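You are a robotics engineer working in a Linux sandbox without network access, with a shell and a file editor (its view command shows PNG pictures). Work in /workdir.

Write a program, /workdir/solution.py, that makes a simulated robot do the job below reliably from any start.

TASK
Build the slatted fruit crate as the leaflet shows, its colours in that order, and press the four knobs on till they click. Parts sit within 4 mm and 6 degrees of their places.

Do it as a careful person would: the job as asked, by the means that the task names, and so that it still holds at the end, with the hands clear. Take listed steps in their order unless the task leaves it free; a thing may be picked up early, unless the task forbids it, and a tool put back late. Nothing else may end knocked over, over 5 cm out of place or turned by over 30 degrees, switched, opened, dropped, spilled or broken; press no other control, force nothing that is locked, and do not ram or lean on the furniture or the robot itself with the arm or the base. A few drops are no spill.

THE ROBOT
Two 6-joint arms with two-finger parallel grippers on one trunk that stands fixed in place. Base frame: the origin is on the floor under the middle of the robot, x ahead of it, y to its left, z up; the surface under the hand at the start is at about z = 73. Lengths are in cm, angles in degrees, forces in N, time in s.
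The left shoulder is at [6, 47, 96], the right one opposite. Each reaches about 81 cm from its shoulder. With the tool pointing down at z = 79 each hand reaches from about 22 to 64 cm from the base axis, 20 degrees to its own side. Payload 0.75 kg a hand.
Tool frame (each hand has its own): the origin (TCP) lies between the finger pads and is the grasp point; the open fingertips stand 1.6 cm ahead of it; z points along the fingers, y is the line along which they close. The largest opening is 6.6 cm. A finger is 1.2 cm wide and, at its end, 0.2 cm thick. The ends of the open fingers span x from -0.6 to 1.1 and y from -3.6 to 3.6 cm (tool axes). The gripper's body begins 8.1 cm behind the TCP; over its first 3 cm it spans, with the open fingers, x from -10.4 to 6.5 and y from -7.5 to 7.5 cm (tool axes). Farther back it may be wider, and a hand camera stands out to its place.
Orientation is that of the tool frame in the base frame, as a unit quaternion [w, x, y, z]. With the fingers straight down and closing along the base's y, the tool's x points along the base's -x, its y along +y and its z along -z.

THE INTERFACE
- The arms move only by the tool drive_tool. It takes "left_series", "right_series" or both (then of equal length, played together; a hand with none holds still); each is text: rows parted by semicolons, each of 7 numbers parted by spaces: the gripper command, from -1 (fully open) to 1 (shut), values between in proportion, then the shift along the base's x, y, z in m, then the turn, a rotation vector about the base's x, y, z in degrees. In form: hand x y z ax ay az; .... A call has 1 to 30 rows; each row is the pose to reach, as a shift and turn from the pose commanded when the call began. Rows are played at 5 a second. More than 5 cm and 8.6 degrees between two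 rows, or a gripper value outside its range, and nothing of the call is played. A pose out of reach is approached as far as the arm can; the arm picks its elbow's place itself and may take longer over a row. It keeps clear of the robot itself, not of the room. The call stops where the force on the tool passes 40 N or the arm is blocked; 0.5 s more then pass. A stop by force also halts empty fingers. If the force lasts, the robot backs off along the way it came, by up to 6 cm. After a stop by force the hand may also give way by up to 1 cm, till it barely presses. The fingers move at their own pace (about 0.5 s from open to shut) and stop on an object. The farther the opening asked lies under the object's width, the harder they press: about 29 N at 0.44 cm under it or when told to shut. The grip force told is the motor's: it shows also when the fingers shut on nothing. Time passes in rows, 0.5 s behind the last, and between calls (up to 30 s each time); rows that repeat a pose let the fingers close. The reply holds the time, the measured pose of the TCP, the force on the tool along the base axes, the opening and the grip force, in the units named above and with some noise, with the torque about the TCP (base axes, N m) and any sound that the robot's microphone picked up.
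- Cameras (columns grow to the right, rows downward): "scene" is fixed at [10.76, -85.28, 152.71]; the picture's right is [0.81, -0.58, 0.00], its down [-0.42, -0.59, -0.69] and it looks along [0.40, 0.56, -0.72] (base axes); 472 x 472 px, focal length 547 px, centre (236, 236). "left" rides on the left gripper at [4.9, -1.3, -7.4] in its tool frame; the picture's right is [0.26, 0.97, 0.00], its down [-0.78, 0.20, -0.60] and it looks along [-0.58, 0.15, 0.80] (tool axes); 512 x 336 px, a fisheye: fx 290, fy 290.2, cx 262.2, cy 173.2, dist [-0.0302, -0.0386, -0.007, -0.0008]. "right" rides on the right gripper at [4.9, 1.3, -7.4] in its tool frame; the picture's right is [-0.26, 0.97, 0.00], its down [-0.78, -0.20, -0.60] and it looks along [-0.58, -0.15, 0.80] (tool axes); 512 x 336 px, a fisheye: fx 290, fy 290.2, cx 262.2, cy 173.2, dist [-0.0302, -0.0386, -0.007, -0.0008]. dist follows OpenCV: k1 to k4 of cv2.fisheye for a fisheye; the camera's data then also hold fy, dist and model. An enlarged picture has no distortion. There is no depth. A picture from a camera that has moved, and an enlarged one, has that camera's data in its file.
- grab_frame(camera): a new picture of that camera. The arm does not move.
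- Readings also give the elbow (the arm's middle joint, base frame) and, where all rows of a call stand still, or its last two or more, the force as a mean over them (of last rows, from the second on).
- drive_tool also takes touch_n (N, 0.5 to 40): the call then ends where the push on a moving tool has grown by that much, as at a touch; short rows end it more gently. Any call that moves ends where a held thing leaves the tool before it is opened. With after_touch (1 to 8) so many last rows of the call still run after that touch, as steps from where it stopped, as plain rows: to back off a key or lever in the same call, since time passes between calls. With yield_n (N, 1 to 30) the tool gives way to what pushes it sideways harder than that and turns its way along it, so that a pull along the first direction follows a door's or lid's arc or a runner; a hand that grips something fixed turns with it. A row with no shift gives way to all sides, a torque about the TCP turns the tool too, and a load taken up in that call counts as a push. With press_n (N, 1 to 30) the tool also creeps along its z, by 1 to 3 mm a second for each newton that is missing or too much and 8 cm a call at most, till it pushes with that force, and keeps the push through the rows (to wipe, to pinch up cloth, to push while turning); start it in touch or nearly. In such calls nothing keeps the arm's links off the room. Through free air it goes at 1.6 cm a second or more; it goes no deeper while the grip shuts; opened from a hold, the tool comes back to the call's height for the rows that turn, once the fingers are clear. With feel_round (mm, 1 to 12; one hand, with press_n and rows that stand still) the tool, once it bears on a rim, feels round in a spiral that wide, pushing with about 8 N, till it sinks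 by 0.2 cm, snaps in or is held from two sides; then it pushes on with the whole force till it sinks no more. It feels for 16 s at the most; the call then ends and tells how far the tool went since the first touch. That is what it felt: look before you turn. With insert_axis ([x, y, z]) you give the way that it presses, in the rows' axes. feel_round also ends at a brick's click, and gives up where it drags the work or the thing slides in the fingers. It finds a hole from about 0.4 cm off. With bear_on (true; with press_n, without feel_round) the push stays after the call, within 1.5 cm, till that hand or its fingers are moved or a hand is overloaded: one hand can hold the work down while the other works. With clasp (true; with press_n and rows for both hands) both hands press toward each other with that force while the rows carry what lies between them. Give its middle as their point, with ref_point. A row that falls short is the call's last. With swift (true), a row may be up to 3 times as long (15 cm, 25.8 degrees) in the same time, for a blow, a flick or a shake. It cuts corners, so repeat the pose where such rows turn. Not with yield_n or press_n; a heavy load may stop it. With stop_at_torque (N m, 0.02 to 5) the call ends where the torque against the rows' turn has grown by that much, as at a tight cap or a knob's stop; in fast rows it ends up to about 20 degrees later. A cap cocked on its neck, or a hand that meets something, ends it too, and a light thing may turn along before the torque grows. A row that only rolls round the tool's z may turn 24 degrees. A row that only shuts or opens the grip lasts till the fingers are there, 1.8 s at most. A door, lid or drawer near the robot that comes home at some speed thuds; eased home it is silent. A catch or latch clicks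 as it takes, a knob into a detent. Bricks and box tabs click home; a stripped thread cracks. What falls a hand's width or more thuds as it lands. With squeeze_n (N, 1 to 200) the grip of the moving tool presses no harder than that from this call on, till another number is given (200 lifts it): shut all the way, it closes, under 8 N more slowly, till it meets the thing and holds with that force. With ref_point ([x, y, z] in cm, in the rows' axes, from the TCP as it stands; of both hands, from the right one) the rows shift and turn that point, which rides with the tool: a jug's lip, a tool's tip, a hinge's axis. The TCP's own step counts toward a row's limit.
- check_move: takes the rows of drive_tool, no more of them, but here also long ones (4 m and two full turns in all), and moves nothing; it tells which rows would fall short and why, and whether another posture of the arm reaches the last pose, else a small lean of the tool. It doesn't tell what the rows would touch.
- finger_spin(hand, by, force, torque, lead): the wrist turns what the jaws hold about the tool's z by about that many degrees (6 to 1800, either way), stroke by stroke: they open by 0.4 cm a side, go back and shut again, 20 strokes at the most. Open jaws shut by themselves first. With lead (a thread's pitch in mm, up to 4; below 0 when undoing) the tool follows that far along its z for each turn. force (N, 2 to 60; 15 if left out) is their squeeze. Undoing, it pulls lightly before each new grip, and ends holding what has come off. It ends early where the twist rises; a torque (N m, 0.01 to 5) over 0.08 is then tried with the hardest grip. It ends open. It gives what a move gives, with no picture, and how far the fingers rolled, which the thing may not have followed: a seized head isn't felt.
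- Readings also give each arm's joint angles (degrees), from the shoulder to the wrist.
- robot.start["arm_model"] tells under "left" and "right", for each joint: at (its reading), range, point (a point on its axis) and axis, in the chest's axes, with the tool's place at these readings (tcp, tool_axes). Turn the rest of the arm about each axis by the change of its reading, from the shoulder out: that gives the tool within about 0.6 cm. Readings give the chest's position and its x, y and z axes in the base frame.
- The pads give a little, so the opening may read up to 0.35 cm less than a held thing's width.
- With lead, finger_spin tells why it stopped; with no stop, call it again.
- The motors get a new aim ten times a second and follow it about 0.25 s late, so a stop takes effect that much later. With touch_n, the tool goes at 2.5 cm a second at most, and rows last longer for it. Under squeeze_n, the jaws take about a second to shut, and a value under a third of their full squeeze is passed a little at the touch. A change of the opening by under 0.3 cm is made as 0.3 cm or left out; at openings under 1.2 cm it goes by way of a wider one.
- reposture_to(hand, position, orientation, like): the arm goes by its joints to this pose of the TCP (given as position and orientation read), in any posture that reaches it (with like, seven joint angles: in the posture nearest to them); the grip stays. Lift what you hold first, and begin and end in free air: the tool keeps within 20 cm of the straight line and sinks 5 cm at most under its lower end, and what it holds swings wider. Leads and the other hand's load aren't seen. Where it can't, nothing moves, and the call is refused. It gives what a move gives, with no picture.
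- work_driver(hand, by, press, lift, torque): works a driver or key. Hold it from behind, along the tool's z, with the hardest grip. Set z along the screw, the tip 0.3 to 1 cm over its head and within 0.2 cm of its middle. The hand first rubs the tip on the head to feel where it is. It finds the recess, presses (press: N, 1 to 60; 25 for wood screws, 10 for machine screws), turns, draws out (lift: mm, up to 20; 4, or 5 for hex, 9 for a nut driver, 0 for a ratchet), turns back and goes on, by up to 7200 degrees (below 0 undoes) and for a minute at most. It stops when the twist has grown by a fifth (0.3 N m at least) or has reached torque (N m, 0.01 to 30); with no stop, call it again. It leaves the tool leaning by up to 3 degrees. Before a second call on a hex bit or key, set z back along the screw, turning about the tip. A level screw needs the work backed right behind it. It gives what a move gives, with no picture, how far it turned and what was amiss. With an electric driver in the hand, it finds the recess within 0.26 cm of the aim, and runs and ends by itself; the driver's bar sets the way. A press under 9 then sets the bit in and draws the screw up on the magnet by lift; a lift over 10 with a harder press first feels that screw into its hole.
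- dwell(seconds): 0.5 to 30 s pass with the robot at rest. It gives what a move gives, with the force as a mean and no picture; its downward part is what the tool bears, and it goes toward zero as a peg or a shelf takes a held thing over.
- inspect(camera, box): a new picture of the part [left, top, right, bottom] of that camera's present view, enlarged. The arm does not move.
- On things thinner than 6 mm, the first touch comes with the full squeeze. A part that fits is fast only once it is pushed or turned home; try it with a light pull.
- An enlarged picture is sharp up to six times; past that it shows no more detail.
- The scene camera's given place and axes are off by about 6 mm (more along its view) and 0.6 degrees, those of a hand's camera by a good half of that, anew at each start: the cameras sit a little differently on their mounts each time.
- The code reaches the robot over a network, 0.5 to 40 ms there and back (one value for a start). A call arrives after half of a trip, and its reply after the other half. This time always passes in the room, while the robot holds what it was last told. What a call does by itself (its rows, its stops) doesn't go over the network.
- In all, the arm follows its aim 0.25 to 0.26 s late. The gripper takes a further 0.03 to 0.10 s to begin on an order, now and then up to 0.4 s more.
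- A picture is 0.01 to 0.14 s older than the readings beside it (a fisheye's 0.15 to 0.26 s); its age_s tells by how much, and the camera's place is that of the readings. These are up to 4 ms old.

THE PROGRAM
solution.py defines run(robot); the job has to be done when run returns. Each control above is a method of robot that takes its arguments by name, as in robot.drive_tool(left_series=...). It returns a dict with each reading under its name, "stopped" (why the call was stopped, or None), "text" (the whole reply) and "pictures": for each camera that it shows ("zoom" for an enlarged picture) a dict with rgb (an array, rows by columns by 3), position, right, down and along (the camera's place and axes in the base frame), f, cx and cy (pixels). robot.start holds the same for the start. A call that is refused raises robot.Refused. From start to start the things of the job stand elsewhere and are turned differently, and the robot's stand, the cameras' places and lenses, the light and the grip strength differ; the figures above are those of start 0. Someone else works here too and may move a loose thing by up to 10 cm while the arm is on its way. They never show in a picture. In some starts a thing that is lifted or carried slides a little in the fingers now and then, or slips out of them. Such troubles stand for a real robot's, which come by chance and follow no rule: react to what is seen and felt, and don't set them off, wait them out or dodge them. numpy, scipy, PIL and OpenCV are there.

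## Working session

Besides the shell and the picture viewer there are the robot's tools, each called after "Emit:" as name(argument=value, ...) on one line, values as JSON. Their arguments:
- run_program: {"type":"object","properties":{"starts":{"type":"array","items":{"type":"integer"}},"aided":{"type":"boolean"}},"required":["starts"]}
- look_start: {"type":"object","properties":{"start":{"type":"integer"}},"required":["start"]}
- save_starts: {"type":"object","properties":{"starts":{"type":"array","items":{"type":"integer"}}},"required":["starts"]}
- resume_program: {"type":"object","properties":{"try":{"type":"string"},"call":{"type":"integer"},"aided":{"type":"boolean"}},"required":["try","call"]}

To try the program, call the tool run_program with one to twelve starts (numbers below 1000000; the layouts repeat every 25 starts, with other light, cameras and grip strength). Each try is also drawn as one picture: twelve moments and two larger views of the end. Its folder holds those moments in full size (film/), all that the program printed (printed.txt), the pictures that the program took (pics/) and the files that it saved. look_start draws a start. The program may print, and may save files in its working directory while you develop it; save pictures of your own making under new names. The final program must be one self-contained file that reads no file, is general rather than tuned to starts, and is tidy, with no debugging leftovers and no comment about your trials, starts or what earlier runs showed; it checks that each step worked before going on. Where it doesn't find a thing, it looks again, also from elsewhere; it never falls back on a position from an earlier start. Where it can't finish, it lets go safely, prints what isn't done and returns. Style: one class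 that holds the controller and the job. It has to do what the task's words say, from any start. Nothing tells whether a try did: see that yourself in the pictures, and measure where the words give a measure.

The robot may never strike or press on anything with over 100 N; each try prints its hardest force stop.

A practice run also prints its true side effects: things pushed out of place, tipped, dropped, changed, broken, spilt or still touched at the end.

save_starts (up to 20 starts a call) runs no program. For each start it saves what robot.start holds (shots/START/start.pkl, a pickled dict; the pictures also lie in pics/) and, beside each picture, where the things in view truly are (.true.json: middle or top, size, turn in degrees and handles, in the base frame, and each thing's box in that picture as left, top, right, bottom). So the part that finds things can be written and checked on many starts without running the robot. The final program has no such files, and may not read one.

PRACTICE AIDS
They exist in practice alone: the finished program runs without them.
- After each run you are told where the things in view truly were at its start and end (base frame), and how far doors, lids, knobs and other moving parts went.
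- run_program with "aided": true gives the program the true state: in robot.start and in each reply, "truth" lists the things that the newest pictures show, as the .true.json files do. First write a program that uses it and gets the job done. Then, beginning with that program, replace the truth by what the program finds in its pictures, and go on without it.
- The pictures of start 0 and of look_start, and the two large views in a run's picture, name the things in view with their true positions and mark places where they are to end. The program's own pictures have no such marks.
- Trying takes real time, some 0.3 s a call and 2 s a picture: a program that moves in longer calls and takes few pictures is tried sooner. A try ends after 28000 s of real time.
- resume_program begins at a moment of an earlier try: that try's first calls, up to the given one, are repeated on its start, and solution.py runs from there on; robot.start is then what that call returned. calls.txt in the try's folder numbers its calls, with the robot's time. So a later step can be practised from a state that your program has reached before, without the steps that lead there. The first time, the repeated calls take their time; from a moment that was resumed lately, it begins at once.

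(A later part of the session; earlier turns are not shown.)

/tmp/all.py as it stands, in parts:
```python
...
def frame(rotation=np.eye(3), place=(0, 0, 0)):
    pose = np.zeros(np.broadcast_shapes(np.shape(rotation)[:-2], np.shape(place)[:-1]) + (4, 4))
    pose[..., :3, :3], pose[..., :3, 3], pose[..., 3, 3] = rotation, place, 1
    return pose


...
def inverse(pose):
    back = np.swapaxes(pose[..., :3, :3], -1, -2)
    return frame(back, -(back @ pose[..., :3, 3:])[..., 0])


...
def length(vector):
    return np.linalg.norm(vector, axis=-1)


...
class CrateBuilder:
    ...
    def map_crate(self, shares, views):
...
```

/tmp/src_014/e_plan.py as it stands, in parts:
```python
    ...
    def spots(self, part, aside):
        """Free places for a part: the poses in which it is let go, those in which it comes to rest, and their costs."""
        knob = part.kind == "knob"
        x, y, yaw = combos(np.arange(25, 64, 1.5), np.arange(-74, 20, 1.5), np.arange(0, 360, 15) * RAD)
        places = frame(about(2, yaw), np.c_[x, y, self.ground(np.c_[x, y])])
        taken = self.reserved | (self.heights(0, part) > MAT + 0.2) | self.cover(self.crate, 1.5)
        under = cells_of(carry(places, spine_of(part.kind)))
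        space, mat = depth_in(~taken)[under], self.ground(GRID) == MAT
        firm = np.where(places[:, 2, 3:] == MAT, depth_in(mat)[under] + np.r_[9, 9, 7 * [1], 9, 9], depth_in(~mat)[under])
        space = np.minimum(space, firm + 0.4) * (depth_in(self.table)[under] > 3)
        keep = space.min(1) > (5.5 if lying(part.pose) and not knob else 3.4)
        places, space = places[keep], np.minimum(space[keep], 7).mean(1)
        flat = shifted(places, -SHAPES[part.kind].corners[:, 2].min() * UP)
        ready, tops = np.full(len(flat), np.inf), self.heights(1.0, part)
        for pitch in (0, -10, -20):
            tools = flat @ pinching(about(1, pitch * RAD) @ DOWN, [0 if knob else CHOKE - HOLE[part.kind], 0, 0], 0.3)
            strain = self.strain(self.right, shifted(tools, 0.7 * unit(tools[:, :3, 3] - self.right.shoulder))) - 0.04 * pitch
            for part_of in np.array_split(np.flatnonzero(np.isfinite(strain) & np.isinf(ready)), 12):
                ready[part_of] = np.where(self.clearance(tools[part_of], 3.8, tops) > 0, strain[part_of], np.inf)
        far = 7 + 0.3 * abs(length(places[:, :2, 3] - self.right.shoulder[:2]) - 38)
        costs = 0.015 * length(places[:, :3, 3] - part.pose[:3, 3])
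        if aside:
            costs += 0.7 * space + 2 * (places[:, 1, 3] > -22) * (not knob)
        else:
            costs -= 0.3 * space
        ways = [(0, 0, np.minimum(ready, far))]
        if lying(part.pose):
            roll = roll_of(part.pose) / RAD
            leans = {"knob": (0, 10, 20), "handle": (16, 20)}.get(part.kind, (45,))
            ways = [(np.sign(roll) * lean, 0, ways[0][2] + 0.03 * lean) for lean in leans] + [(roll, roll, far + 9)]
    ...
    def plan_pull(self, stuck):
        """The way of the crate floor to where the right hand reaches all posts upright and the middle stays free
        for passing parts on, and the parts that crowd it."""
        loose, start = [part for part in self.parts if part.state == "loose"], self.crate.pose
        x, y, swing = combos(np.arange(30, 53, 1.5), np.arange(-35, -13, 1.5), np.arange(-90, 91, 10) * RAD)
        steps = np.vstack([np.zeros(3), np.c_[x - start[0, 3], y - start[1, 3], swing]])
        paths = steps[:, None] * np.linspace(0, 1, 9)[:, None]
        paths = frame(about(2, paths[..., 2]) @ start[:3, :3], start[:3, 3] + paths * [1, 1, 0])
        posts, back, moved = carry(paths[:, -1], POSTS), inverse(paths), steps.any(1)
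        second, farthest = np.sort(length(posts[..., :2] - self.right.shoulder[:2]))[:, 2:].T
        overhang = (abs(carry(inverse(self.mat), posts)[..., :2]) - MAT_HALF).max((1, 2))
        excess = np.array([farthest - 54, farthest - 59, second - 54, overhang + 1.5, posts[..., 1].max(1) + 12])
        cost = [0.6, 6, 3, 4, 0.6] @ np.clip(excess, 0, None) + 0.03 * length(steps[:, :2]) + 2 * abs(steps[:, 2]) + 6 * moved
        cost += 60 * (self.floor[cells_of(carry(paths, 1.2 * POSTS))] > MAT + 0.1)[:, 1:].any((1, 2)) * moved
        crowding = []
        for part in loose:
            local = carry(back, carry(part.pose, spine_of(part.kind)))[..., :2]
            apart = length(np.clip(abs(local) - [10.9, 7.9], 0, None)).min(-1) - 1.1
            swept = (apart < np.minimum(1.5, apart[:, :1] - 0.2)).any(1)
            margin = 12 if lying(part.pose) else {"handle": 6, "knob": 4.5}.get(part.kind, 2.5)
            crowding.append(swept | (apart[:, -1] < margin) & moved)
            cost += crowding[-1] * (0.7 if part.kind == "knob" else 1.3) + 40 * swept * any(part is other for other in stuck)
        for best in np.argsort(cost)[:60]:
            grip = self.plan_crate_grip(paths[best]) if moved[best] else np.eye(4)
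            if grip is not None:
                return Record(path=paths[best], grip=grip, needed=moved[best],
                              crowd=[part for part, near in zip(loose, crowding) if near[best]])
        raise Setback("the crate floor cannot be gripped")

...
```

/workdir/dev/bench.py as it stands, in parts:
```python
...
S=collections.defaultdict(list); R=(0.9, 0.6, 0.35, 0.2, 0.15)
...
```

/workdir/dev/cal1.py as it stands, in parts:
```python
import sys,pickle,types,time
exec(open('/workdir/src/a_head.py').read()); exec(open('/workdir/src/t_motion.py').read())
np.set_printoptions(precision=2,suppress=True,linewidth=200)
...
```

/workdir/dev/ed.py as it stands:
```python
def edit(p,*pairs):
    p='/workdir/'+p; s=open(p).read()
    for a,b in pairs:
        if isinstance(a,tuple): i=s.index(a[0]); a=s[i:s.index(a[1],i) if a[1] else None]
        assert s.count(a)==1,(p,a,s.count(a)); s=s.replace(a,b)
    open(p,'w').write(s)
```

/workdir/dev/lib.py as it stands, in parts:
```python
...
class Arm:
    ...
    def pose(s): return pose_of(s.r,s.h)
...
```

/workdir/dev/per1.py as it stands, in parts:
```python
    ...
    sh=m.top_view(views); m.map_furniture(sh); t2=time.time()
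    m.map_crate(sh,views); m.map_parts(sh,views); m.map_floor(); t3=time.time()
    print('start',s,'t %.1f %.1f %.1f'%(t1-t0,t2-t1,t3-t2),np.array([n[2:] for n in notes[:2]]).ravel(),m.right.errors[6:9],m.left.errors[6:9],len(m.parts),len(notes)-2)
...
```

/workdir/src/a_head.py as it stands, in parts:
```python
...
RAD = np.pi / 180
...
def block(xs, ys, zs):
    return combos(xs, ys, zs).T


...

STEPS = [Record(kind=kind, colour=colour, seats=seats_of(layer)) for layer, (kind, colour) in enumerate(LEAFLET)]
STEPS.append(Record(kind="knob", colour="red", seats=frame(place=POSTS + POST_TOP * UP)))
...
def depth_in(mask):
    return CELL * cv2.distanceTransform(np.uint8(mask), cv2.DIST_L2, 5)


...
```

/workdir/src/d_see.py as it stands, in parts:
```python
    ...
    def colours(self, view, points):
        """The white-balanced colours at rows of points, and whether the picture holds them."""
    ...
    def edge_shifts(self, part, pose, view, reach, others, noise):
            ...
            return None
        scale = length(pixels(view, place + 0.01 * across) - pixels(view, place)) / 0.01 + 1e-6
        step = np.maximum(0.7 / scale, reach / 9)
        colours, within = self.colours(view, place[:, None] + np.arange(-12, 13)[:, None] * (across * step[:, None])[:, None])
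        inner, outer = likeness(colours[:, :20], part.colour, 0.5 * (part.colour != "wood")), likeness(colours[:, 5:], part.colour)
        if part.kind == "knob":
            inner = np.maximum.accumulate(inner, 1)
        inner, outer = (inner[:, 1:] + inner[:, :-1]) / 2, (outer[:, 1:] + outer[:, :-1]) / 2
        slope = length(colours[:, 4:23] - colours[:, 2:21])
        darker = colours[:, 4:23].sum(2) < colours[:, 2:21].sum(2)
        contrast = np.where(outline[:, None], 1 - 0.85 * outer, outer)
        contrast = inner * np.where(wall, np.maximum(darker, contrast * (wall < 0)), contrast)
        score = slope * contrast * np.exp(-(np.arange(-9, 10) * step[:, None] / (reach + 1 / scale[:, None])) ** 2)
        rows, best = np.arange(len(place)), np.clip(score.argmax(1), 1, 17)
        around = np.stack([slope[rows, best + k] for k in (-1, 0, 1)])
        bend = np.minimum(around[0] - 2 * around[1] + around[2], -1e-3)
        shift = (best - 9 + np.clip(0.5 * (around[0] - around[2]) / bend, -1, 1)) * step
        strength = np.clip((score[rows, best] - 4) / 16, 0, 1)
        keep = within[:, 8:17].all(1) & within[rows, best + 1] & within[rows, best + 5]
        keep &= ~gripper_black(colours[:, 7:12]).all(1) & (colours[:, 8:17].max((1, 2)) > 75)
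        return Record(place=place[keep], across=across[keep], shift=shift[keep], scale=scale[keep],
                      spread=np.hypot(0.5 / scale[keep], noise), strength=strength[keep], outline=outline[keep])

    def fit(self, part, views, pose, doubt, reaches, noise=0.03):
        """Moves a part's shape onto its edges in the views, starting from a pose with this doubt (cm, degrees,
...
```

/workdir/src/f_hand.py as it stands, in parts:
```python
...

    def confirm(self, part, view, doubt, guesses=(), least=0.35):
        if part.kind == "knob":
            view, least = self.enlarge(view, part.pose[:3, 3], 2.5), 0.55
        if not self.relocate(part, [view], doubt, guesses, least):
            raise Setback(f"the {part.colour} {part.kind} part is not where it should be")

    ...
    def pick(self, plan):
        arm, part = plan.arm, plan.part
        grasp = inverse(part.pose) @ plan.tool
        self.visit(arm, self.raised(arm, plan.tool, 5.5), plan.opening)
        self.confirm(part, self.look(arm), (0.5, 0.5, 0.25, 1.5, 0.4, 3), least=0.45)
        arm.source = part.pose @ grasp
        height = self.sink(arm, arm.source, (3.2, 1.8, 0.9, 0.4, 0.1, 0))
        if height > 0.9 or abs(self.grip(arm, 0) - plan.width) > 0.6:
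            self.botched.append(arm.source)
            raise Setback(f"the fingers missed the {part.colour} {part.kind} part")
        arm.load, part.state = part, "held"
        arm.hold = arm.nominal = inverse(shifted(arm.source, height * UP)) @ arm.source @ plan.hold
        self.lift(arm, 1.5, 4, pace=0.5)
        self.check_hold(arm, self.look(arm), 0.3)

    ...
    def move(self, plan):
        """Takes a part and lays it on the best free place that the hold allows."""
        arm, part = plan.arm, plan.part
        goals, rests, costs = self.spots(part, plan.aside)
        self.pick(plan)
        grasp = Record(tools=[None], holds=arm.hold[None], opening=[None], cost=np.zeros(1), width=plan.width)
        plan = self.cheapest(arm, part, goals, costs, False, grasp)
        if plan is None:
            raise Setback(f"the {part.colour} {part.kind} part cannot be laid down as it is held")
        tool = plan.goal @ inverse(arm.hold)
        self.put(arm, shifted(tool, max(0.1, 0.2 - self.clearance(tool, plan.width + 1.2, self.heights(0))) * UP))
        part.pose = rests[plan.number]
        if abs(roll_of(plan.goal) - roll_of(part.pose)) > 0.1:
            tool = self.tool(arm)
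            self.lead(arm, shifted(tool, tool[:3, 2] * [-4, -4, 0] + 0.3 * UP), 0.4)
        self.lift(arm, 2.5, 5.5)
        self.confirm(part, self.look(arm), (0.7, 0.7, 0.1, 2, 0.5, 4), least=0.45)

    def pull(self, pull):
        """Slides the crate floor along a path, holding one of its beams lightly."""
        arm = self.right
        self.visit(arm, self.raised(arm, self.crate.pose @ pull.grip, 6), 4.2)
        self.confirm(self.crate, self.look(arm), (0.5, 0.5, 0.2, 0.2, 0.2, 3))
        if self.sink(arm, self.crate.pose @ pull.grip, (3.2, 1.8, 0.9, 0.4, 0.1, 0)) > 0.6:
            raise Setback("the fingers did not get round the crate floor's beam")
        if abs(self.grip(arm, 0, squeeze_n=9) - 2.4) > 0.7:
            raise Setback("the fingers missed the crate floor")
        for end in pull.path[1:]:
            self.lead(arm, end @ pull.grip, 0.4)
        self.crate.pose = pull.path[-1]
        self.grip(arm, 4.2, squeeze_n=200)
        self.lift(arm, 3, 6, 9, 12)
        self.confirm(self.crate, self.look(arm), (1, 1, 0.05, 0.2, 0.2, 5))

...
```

View /tmp/m.png

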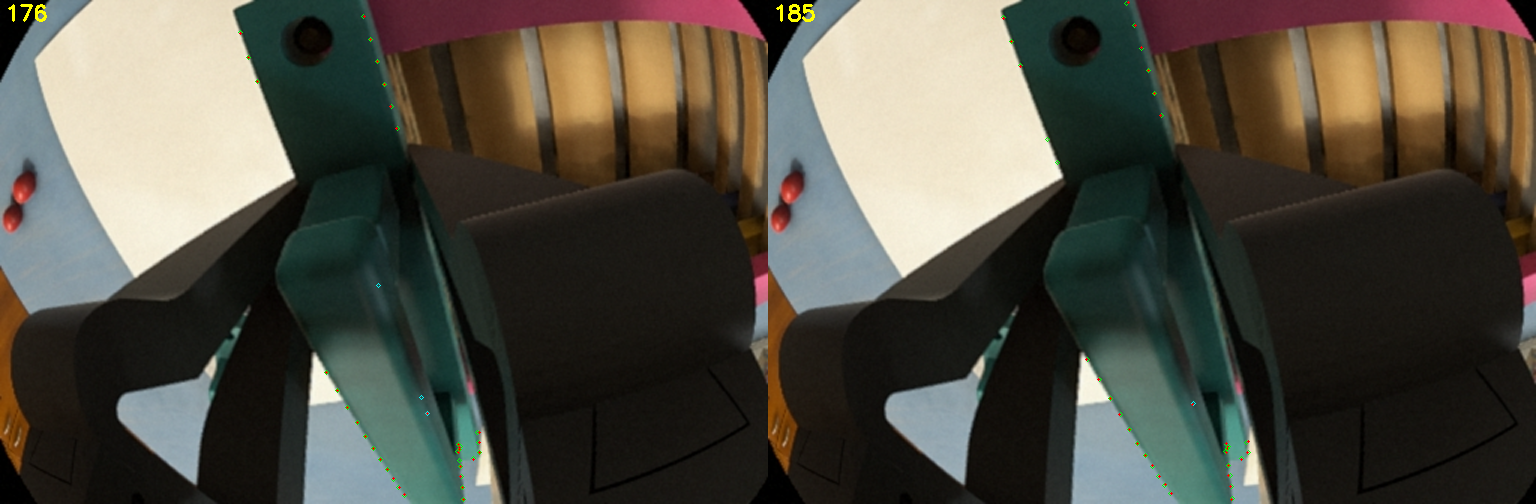

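```bash
cd /workdir; cat dev/bench.py; export OMP_NUM_THREADS=1; timeout 280 python dev/bench.py 014_start2 014_start3 014_start8 014_start9 2>&1 | tail -12 | cut -c1-220
```

```text
# refits logged fits with the present code; negatives = the same with a wrong guess
exec(open('/workdir/dev/fv.py').read().split("if __name__")[0])
import collections
S=collections.defaultdict(list); R=(0.9, 0.6, 0.35, 0.2, 0.15)
for run in sys.argv[1:]:
    F=loadfits(run); last=None
    for i,f in enumerate(F):
        v=f['views'][0]; key=(id(v),f['kind'],f['colour'],f['me'])
        if key==last or len(f['reaches'])!=5 or f['reaches'][0]!=.9: continue
        last=key; m,p=world(f)
        cat=(p.kind if p.kind in('crate','knob') else 'slat')+'-'+p.state+('-seat' if f['doubt'][0]<.1 else '')
        r=m.fit(p,f['views'],f['pose'],f['doubt'],R); d=step_of(inverse(f['pose'])@r[0])
        neg=[]
        if i%3==0 and 'seat' not in cat:
            for sh in ((2.2,0,0),(0,2.2,0)):
                n=m.fit(p,f['views'],r[0]@frame(place=sh),f['doubt'],R)
                neg.append(n[1]*(n[2]>=6) if length((n[0]-r[0])[:3,3])>.7 else np.nan)
        S[cat].append((r[1],f['out'][1],*(neg or [np.nan]*2),run[-1]+'#'+str(i),d))
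for c in sorted(S):
    a=np.array([s[:4] for s in S[c]]); pc=lambda x,q: np.nanpercentile(x,q) if np.isfinite(x).any() else ''
    print(c,len(a),'q',pc(a[:,0],[5,20,50]),'old',pc(a[:,1],[5,20,50]),'negx',pc(a[:,2],[50,90,100]),'negy',pc(a[:,3],[50,90,100]))
    print('    worst',' '.join('%s:%.2f'%(S[c][k][4],a[k,0]) for k in np.argsort(a[:,0])[:9]),'| neg',' '.join(S[c][k][4] for k in np.argsort(-np.nan_to_num(a[:,2:]).max(1))[:4]))
crate-loose 234 q [0.57 0.68 0.78] old [0.57 0.68 0.78] negx [0.1  0.21 0.34] negy [0.22 0.42 0.48]
    worst 9#158:0.40 3#282:0.41 3#283:0.42 3#310:0.45 3#115:0.47 3#76:0.53 3#17:0.53 9#196:0.54 3#311:0.54 | neg 8#42 2#39 8#36 2#123
knob-held 61 q [0.78 0.81 0.87] old [0.78 0.81 0.87] negx [0.06 0.17 0.22] negy [0.05 0.16 0.24]
    worst 8#206:0.68 3#324:0.76 9#346:0.77 3#337:0.78 8#233:0.78 3#306:0.79 8#244:0.80 9#111:0.80 8#231:0.80 | neg 3#315 9#354 9#336 3#309
knob-loose 78 q [0.83 0.87 0.92] old [0.83 0.87 0.92] negx [0.04 0.09 0.13] negy [0.04 0.11 0.28]
    worst 9#109:0.78 2#5:0.81 2#6:0.82 9#352:0.82 2#8:0.83 9#110:0.84 9#112:0.84 3#340:0.84 3#4:0.85 | neg 3#312 2#228 9#369 9#351
slat-held 209 q [0.6  0.78 0.9 ] old [0.6  0.78 0.9 ] negx [0.33 0.5  0.82] negy [0.05 0.17 0.27]
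    worst 9#243:0.25 8#103:0.47 9#103:0.49 9#284:0.49 2#45:0.50 3#254:0.52 3#44:0.57 3#223:0.57 2#176:0.59 | neg 3#273 2#45 8#195 9#324
slat-loose 129 q [0.56 0.82 0.89] old [0.56 0.82 0.89] negx [0.34 0.5  0.83] negy [0.08 0.12 0.26]
    worst 9#225:0.44 9#27:0.44 9#52:0.44 9#77:0.45 9#102:0.45 9#145:0.47 9#134:0.51 9#308:0.64 8#196:0.70 | neg 9#27 9#102 8#138 3#78
slat-loose-seat 56 q [0.68 0.74 0.79] old [0.68 0.74 0.79] negx  negy 
    worst 9#266:0.53 3#213:0.68 3#300:0.68 3#132:0.68 9#315:0.70 9#159:0.71 8#189:0.71 9#327:0.72 9#208:0.72 | neg 2#21 2#29 2#43 2#56
```

```bash
cd /workdir; cat > /tmp/e.py <<'EOF'
exec(open('/workdir/dev/ed.py').read())
edit('dev/bench.py',("('crate','knob') else","('crate','knob','handle') else"),
("        neg=[]\n","        neg=[]; rep=abs((inverse(r[0])@m.fit(p,f['views'],r[0]@frame(place=[.5,0,0]),f['doubt'],R)[0])[0,3]) if 'held' in cat and p.kind!='knob' else 0\n"),
("+str(i),d))","+str(i),d,rep))"),
("'negy',pc(a[:,3],[50,90,100]))","'negy',pc(a[:,3],[50,90,100]),'rep',pc(np.array([s[6] for s in S[c]]),[50,90,100]))"))
EOF
python /tmp/e.py; export OMP_NUM_THREADS=1; timeout 280 python dev/bench.py 014_start2 014_start3 014_start8 014_start9 > /tmp/p1.txt 2>&1 &
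sleep 4; cat > /tmp/e.py <<'EOF'
exec(open('/workdir/dev/ed.py').read())
edit('src/d_see.py',
("        slope = length(colours[:, 4:23] - colours[:, 2:21])\n",
"        brightness = colours[:, 6:19].max((1, 2))\n        slope = length(colours[:, 4:23] - colours[:, 2:21]) * np.clip(120 / (brightness[:, None] + 1), 1, 2.5)\n"),
("(colours[:, 8:17].max((1, 2)) > 75)","(brightness > 40)"))
EOF
python /tmp/e.py; timeout 280 python dev/bench.py 014_start2 014_start3 014_start8 014_start9 > /tmp/p2.txt 2>&1; wait; grep -A1 "handle\|slat-held" /tmp/p1.txt | cut -c1-200; echo; cut -c1-200 /tmp/p2.txt
```

```text
handle-held 27 q [0.6  0.76 0.82] old [0.6  0.76 0.82] negx [0.36 0.59 0.73] negy [0.08 0.22 0.27] rep [0.   0.04 0.7 ]
    worst 2#176:0.59 2#194:0.59 2#156:0.61 2#160:0.70 2#192:0.76 2#203:0.76 9#309:0.77 8#198:0.77 3#297:0.78 | neg 8#195 9#324 2#192 8#186
handle-loose 10 q [0.67 0.75 0.78] old [0.67 0.75 0.78] negx [0.18 0.21 0.22] negy [0.08 0.09 0.09] rep [0. 0. 0.]
    worst 9#308:0.64 8#196:0.70 2#201:0.76 2#155:0.77 8#182:0.77 9#320:0.79 3#285:0.81 3#293:0.83 8#197:0.86 | neg 3#285 2#201 2#155 3#293
handle-loose-seat 8 q [0.69 0.7  0.73] old [0.69 0.7  0.73] negx  negy  rep [0. 0. 0.]
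    worst 3#300:0.68 9#315:0.70 8#189:0.71 9#327:0.72 2#208:0.74 3#292:0.76 8#204:0.76 2#200:0.78 | neg 2#200 2#208 3#292 3#300
--
slat-held 182 q [0.61 0.8  0.91] old [0.61 0.8  0.91] negx [0.32 0.49 0.82] negy [0.05 0.16 0.27] rep [0.   0.03 0.77]
    worst 9#243:0.25 8#103:0.47 9#103:0.49 9#284:0.49 2#45:0.50 3#254:0.52 3#44:0.57 3#223:0.57 3#29:0.60 | neg 3#273 2#45 9#117 2#129

crate-loose 234 q [0.54 0.64 0.74] old [0.57 0.68 0.78] negx [0.1  0.2  0.31] negy [0.21 0.39 0.48] rep [0. 0. 0.]
    worst 9#158:0.39 3#282:0.41 3#310:0.41 3#283:0.43 3#115:0.45 3#76:0.50 3#269:0.51 9#196:0.51 3#311:0.51 | neg 8#42 2#39 2#42 8#36
handle-held 27 q [0.76 0.79 0.84] old [0.6  0.76 0.82] negx [0.32 0.48 0.74] negy [0.11 0.14 0.24] rep [0.   0.01 0.69]
    worst 2#203:0.74 2#156:0.75 2#176:0.77 2#160:0.78 9#309:0.79 3#287:0.79 3#289:0.80 9#321:0.80 3#286:0.81 | neg 8#195 8#186 8#183 8#198
handle-loose 10 q [0.59 0.76 0.82] old [0.67 0.75 0.78] negx [0.2  0.23 0.23] negy [0.07 0.08 0.09] rep [0. 0. 0.]
    worst 9#320:0.48 8#196:0.72 8#182:0.77 2#201:0.80 2#155:0.81 3#285:0.82 9#308:0.83 3#293:0.85 8#197:0.86 | neg 3#285 2#201 2#155 3#293
handle-loose-seat 8 q [0.69 0.7  0.74] old [0.69 0.7  0.73] negx  negy  rep [0. 0. 0.]
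    worst 3#300:0.69 8#189:0.69 8#204:0.71 2#208:0.73 9#327:0.74 3#292:0.77 2#200:0.77 9#315:0.82 | neg 2#200 2#208 3#292 3#300
knob-held 61 q [0.76 0.8  0.84] old [0.78 0.81 0.87] negx [0.08 0.17 0.21] negy [0.08 0.15 0.17] rep [0. 0. 0.]
    worst 8#206:0.67 8#216:0.71 8#244:0.75 3#324:0.76 9#111:0.77 2#233:0.78 8#233:0.78 2#213:0.78 9#346:0.79 | neg 8#246 8#243 9#354 9#336
knob-loose 78 q [0.82 0.88 0.92] old [0.83 0.87 0.92] negx [0.04 0.09 0.11] negy [0.03 0.09 0.16] rep [0. 0. 0.]
    worst 9#109:0.78 2#8:0.79 2#5:0.81 2#6:0.82 9#352:0.82 9#110:0.84 9#112:0.84 3#340:0.84 3#4:0.85 | neg 3#312 3#321 2#228 9#351
slat-held 182 q [0.63 0.8  0.9 ] old [0.61 0.8  0.91] negx [0.3  0.48 0.82] negy [0.05 0.16 0.24] rep [0.   0.03 0.77]
    worst 9#243:0.26 8#103:0.47 9#284:0.49 9#103:0.49 2#45:0.50 3#254:0.52 3#223:0.57 3#44:0.58 3#29:0.60 | neg 2#45 3#273 3#21 3#129
slat-loose 119 q [0.67 0.84 0.9 ] old [0.5  0.84 0.9 ] negx [0.35 0.5  0.83] negy [0.08 0.12 0.26] rep [0. 0. 0.]
    worst 9#27:0.44 9#52:0.44 9#225:0.45 9#77:0.45 9#102:0.45 9#145:0.48 9#134:0.69 9#209:0.73 3#125:0.79 | neg 9#27 9#102 8#138 3#78
slat-loose-seat 48 q [0.69 0.75 0.8 ] old [0.69 0.75 0.8 ] negx  negy  rep [0. 0. 0.]
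    worst 9#266:0.53 3#213:0.68 3#132:0.68 9#159:0.71 9#208:0.72 9#181:0.73 3#27:0.74 9#241:0.75 9#189:0.75 | neg 2#21 2#29 2#43 2#56
```

```bash
cd /workdir; OMP_NUM_THREADS=1 timeout 100 python dev/fv.py 014_start9 158r 243r 320r 014_start3 282r 310r 014_start8 103r | cut -c1-150
```

```text
158r (0.3943985702460572, 395) [-0.05  0.13  0.04  0.03  0.04 -0.41]
243r (0.2580513603690923, 68) [ 0.3   0.01  0.28  0.43 -0.1  -0.32]
320r (0.4822453330894198, 81) [-0.44 -0.13 -0.29 -1.88  0.   -0.55]
282r (0.4071808827721376, 295) [-0.1   0.07 -0.06 -0.04  0.13  0.47]
310r (0.4082377407628209, 304) [ 0.13 -0.03  0.05 -0.02  0.01 -0.6 ]
103r (0.4720472045676199, 38) [-0.   -0.08 -0.06 -0.23  2.17 -0.5 ]
```

View /tmp/m.png

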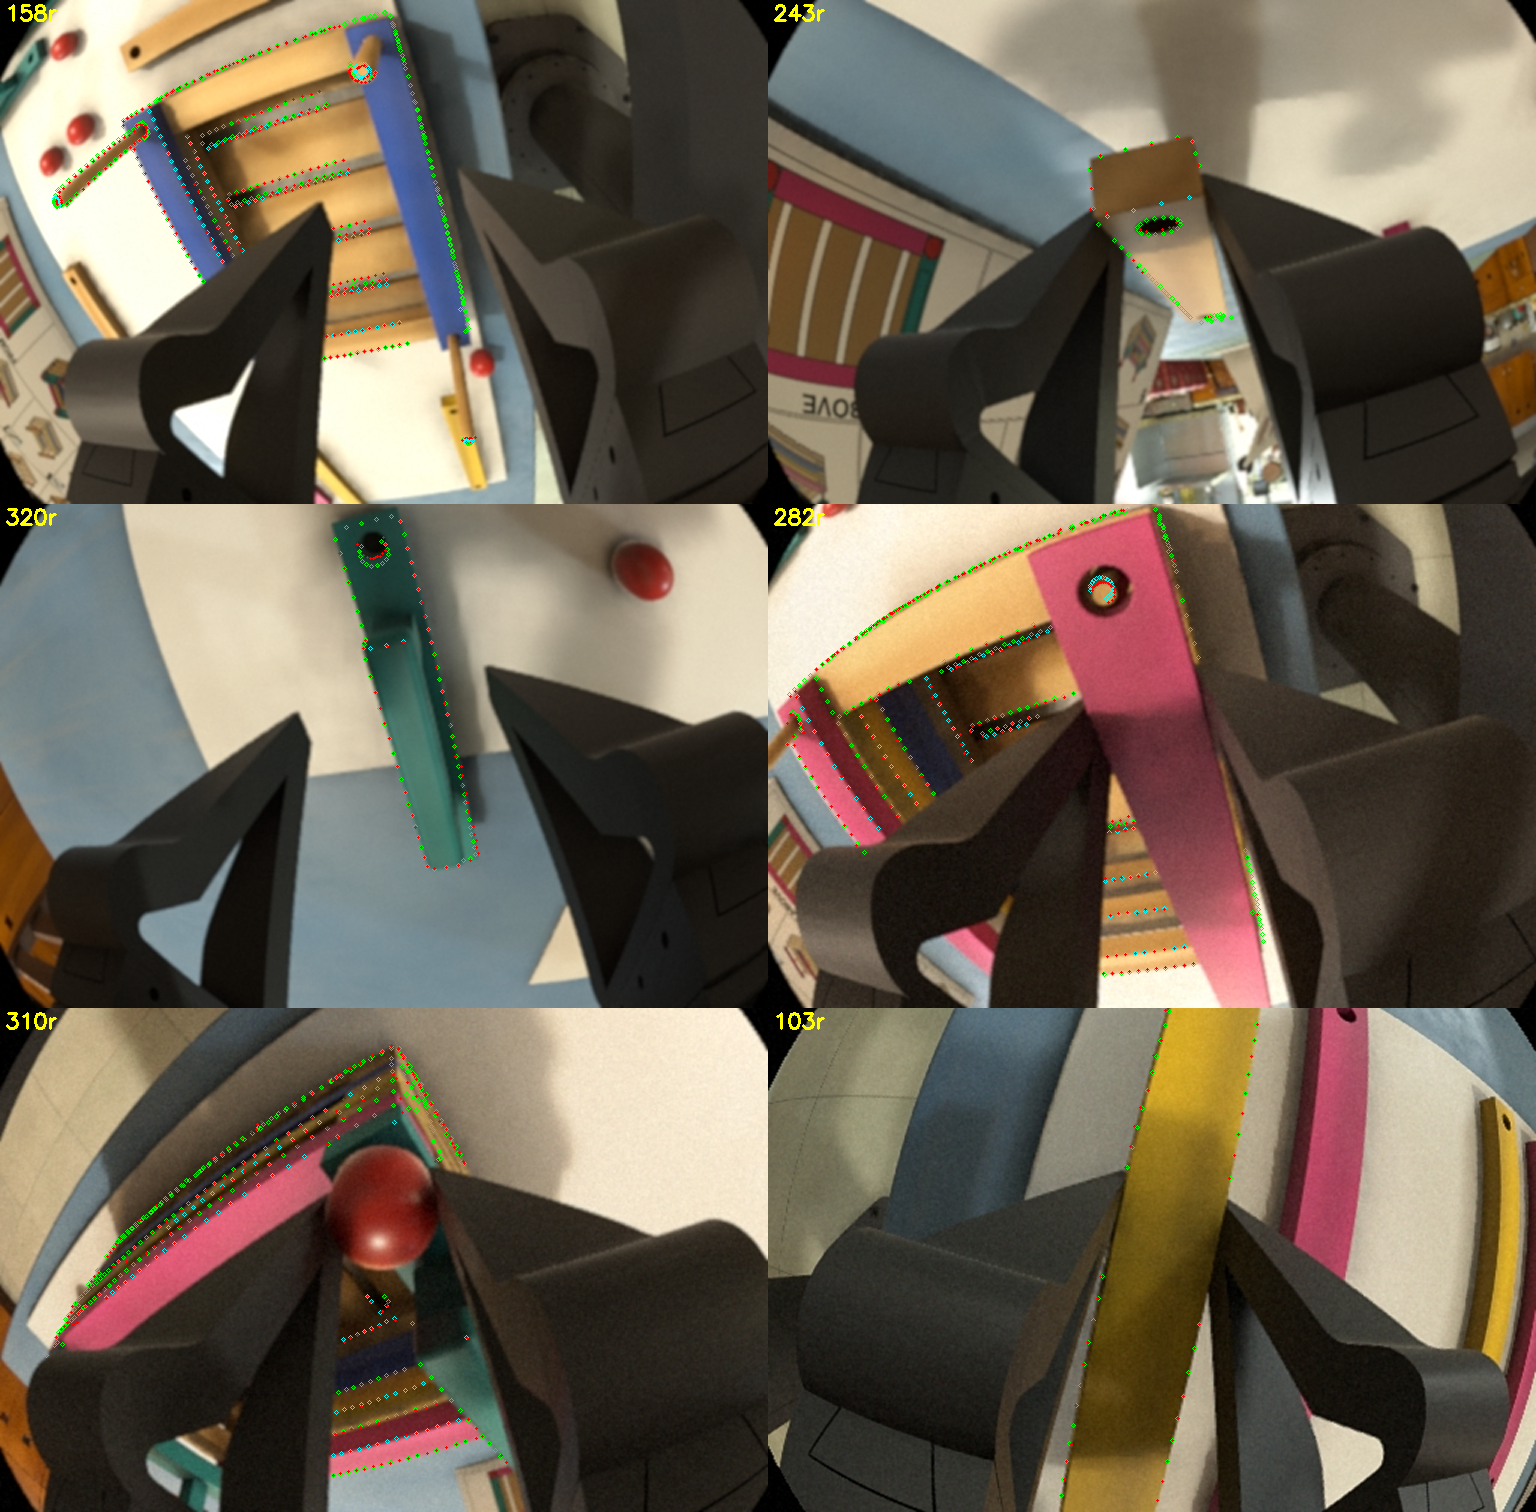

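```bash
cd /workdir; cat > /tmp/e.py <<'EOF'
exec(open('/workdir/dev/ed.py').read())
edit('src/f_hand.py',
("squeeze_n=9)","squeeze_n=20)"),
("holding one of its beams lightly.","holding one of its beams."),
("    def confirm(self, part, view, doubt, guesses=(), least=0.35):","    def confirm(self, part, view, doubt, guesses=(), least=0.3):"),
("(0.5, 0.5, 0.25, 1.5, 0.4, 3), least=0.45)","(0.5, 0.5, 0.25, 1.5, 0.4, 3), part.pose @ SLIDES, 0.5)"),
("(0.7, 0.7, 0.1, 2, 0.5, 4), least=0.45)","(0.7, 0.7, 0.1, 2, 0.5, 4), part.pose @ SLIDES, 0.4)"))
edit('src/a_head.py',
('STEPS = [Record(kind','SLIDES = frame(place=block((-0.8, 0.8, -1.8, 1.8), [0], [0]))\nSTEPS = [Record(kind'))
edit('src/e_plan.py',
("np.arange(-90, 91, 10) * RAD)\n        steps","np.arange(-40, 41, 10) * RAD)\n        steps"),
("        space = np.minimum(space, firm + 0.4) * (depth_in(self.table)[under] > 3)\n",
 "        brink = depth_in(self.table)[under]\n        space = np.minimum(space, firm + 0.4) * (brink > 3)\n"),
("        places, space = places[keep], np.minimum(space[keep], 7).mean(1)\n",
 "        places, space, brink = places[keep], np.minimum(space[keep], 7).mean(1), brink[keep].min(1)\n"),
("        costs = 0.015 * length(places[:, :3, 3] - part.pose[:3, 3])\n",
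 "        costs = 0.015 * length(places[:, :3, 3] - part.pose[:3, 3]) + 0.3 * np.clip(8 - brink, 0, None)\n"))
edit('dev/per1.py',("m.map_crate(sh,views); ","m.map_crate(sh,views); "))
EOF
python /tmp/e.py; export OMP_NUM_THREADS=1; (timeout 280 python dev/per1.py 0 2 3 5; timeout 200 python dev/dry.py 0 2 3 5) > /tmp/p1.txt 2>&1 & (timeout 280 python dev/per1.py 6 8 9 11; timeout 200 python dev/dry.py 6 8 9 11) > /tmp/p2.txt 2>&1; wait; cat /tmp/p1.txt /tmp/p2.txt | grep -v "crate wood" | cut -c1-200 | head -70;  dev/build.sh dev/m1.py
```

```text
start 0 t 5.3 2.7 12.4 [] [0.08 0.41 0.01] [ 0.16 -0.06  0.23] 18 -2
   knob [ 29.47 -39.91  75.07]  0.84   knob [30.97 -4.33 75.04]  0.82   knob [45.32 -9.96 75.03]  0.81   knob [ 25.6  -11.55  74.19] [-0.78 -0.54 -0.31] 0.76
start 2 t 6.1 2.4 11.7 [] [0.62 0.32 0.16] [-0.24 -0.   -0.33] 18 -2
   knob [ 29.57 -26.52  75.04]  0.89   knob [ 36.21 -25.1   75.05]  0.85   knob [ 46.01 -33.93  75.05]  0.85   knob [25.29 -2.74 75.  ]  0.83
start 3 t 3.8 2.0 15.4 [] [ 0.24 -0.16  0.56] [ 0.42 -0.08  0.63] 18 -2
   short wood [ 0.09 -0.06  0.02] dyaw -0.6 tilt 28/29 0.72
   short wood [-0.15 -0.28  0.09] dyaw -0.5 tilt 21/21 0.72
   knob [ 31.54 -40.78  75.04]  0.8   knob [ 29.03 -24.43  75.02]  0.76   knob [29.72 -3.82 75.02]  0.75   knob [32.13 -8.71 75.01]  0.74
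start 5 t 4.6 2.0 12.7 [] [ 0.37  0.2  -0.09] [-0.38 -0.1   0.55] 18 -2
   handle teal [-0.1  -0.22 -0.01] dyaw -0.9 tilt 9/10 0.74
   handle teal [-0.35 -0.08  0.  ] dyaw -0.8 tilt 98/97 0.64
   knob [ 39.15 -23.73  75.06]  0.9   knob [43.89 -6.25 75.1 ]  0.88   knob [ 31.18 -10.81  74.19] [0.94 0.34 0.05] 0.75   knob [31.93 22.05 74.13]  0.63
start 0
  move r knob/red from [ 26. -12.] tilt  0 off -0.0 -> [ 40. -65.] yaw  -45 roll 108 tilt  0 cost 20.5
  pull [ 57.02 -19.98] [ 40.5 -23. ] yaw 85->85 far 53.6 grip [5.71 6.8  2.66] [ 0.5   0.   -0.87] after 5
  moves 9 time 5
start 2
  pull [ 46.9  -14.88] [ 39.  -21.5] yaw 90->90 far 53.2 grip [ 1.95 -6.8   2.67] [ 0.34  0.   -0.94] after 4
  moves 9 time 5
start 3
  pull [ 50.53 -15.79] [ 39.  -21.5] yaw 89->89 far 53.2 grip [-5.71  6.8   2.65] [-0.5   0.   -0.87] after 3
  moves 8 time 4
start 5
  pull [ 62.99 -12.57] [ 43.5 -27.5] yaw 86->86 far 53.4 grip [5.71 7.03 2.62] [ 0.5  -0.15 -0.85] after 6
  moves 16 time 10
start 6 t 5.6 2.8 14.1 [] [ 0.05  0.51 -0.64] [-0.24  0.18  0.36] 18 -2
   handle teal [ 0.12 -0.06  0.01] dyaw 0.0 tilt 9/10 0.69
   knob [ 31.36 -10.03  74.99]  0.86   knob [42.99  2.9  75.05]  0.82   knob [31.47  2.57 75.06]  0.81   knob [ 22.57 -14.34  74.1 ] [0.99 0.   0.12] 0.63
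start 8 t 6.0 2.4 11.3 [] [ 0.02 -0.07  0.14] [-0.02 -0.27  0.32] 18 -2
   knob [ 35.77 -18.19  74.98]  0.87   knob [42.71  3.49 75.08]  0.86   knob [ 43.18 -17.18  75.01]  0.85   knob [35.58 15.03 75.07]  0.79
start 9 t 3.5 2.1 14.9 [] [-0.09 -0.2  -0.75] [ 0.04 -0.11  0.65] 18 -2
   short wood [-0.12 -0.5   0.07] dyaw -1.1 tilt 88/90 0.51
   knob [ 53.29 -34.12  74.99]  0.85   knob [ 32.52 -12.21  75.01]  0.82   knob [ 39.88 -15.59  74.98]  0.8   knob [30.05 -3.67 75.04]  0.78
start 11 t 4.5 2.0 13.6 [] [ 0.02  0.1  -0.23] [ 0.06  0.23 -0.05] 18 -2
   handle teal [-0.05 -0.21  0.08] dyaw -0.7 tilt 5/5 0.71
   handle teal [ 0.16 -0.3  -0.02] dyaw 0.6 tilt 97/97 0.66
   knob [ 34.44 -19.59  74.94]  0.75   knob [ 31.01 -25.7   74.95]  0.75   knob [30.99 -6.23 75.09]  0.72   knob [ 29.86 -21.27  74.96]  0.72
start 6
  pull [50.09 -9.73] [ 37.5 -18.5] yaw 177->177 far 54.3 grip [-1.95  6.8   2.67] [-0.34  0.   -0.94] after 4
  moves 9 time 6
start 8
  pull [60.52 -6.  ] [ 40.5 -17. ] yaw 7->47 far 56.5 grip [ 1.95 -7.27  2.58] [ 0.34  0.32 -0.88] after 6
  pull [ 40.5 -17. ] [ 43.5 -23. ] yaw 47->87 far 55.9 grip [ 2.95 -6.8   2.96] [ 0.34  0.   -0.94] after 8
  moves 16 time 10
start 9
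  pull [ 52.3  -14.07] [ 39.  -21.5] yaw 90->90 far 53.2 grip [1.95 6.8  2.67] [ 0.34  0.   -0.94] after 4
  moves 10 time 6
start 11
  pull [ 52.  -14.6] [ 39.  -21.5] yaw 89->89 far 53.2 grip [1.95 6.8  2.67] [ 0.34  0.   -0.94] after 6
  moves 12 time 5
1573 solution.py
```

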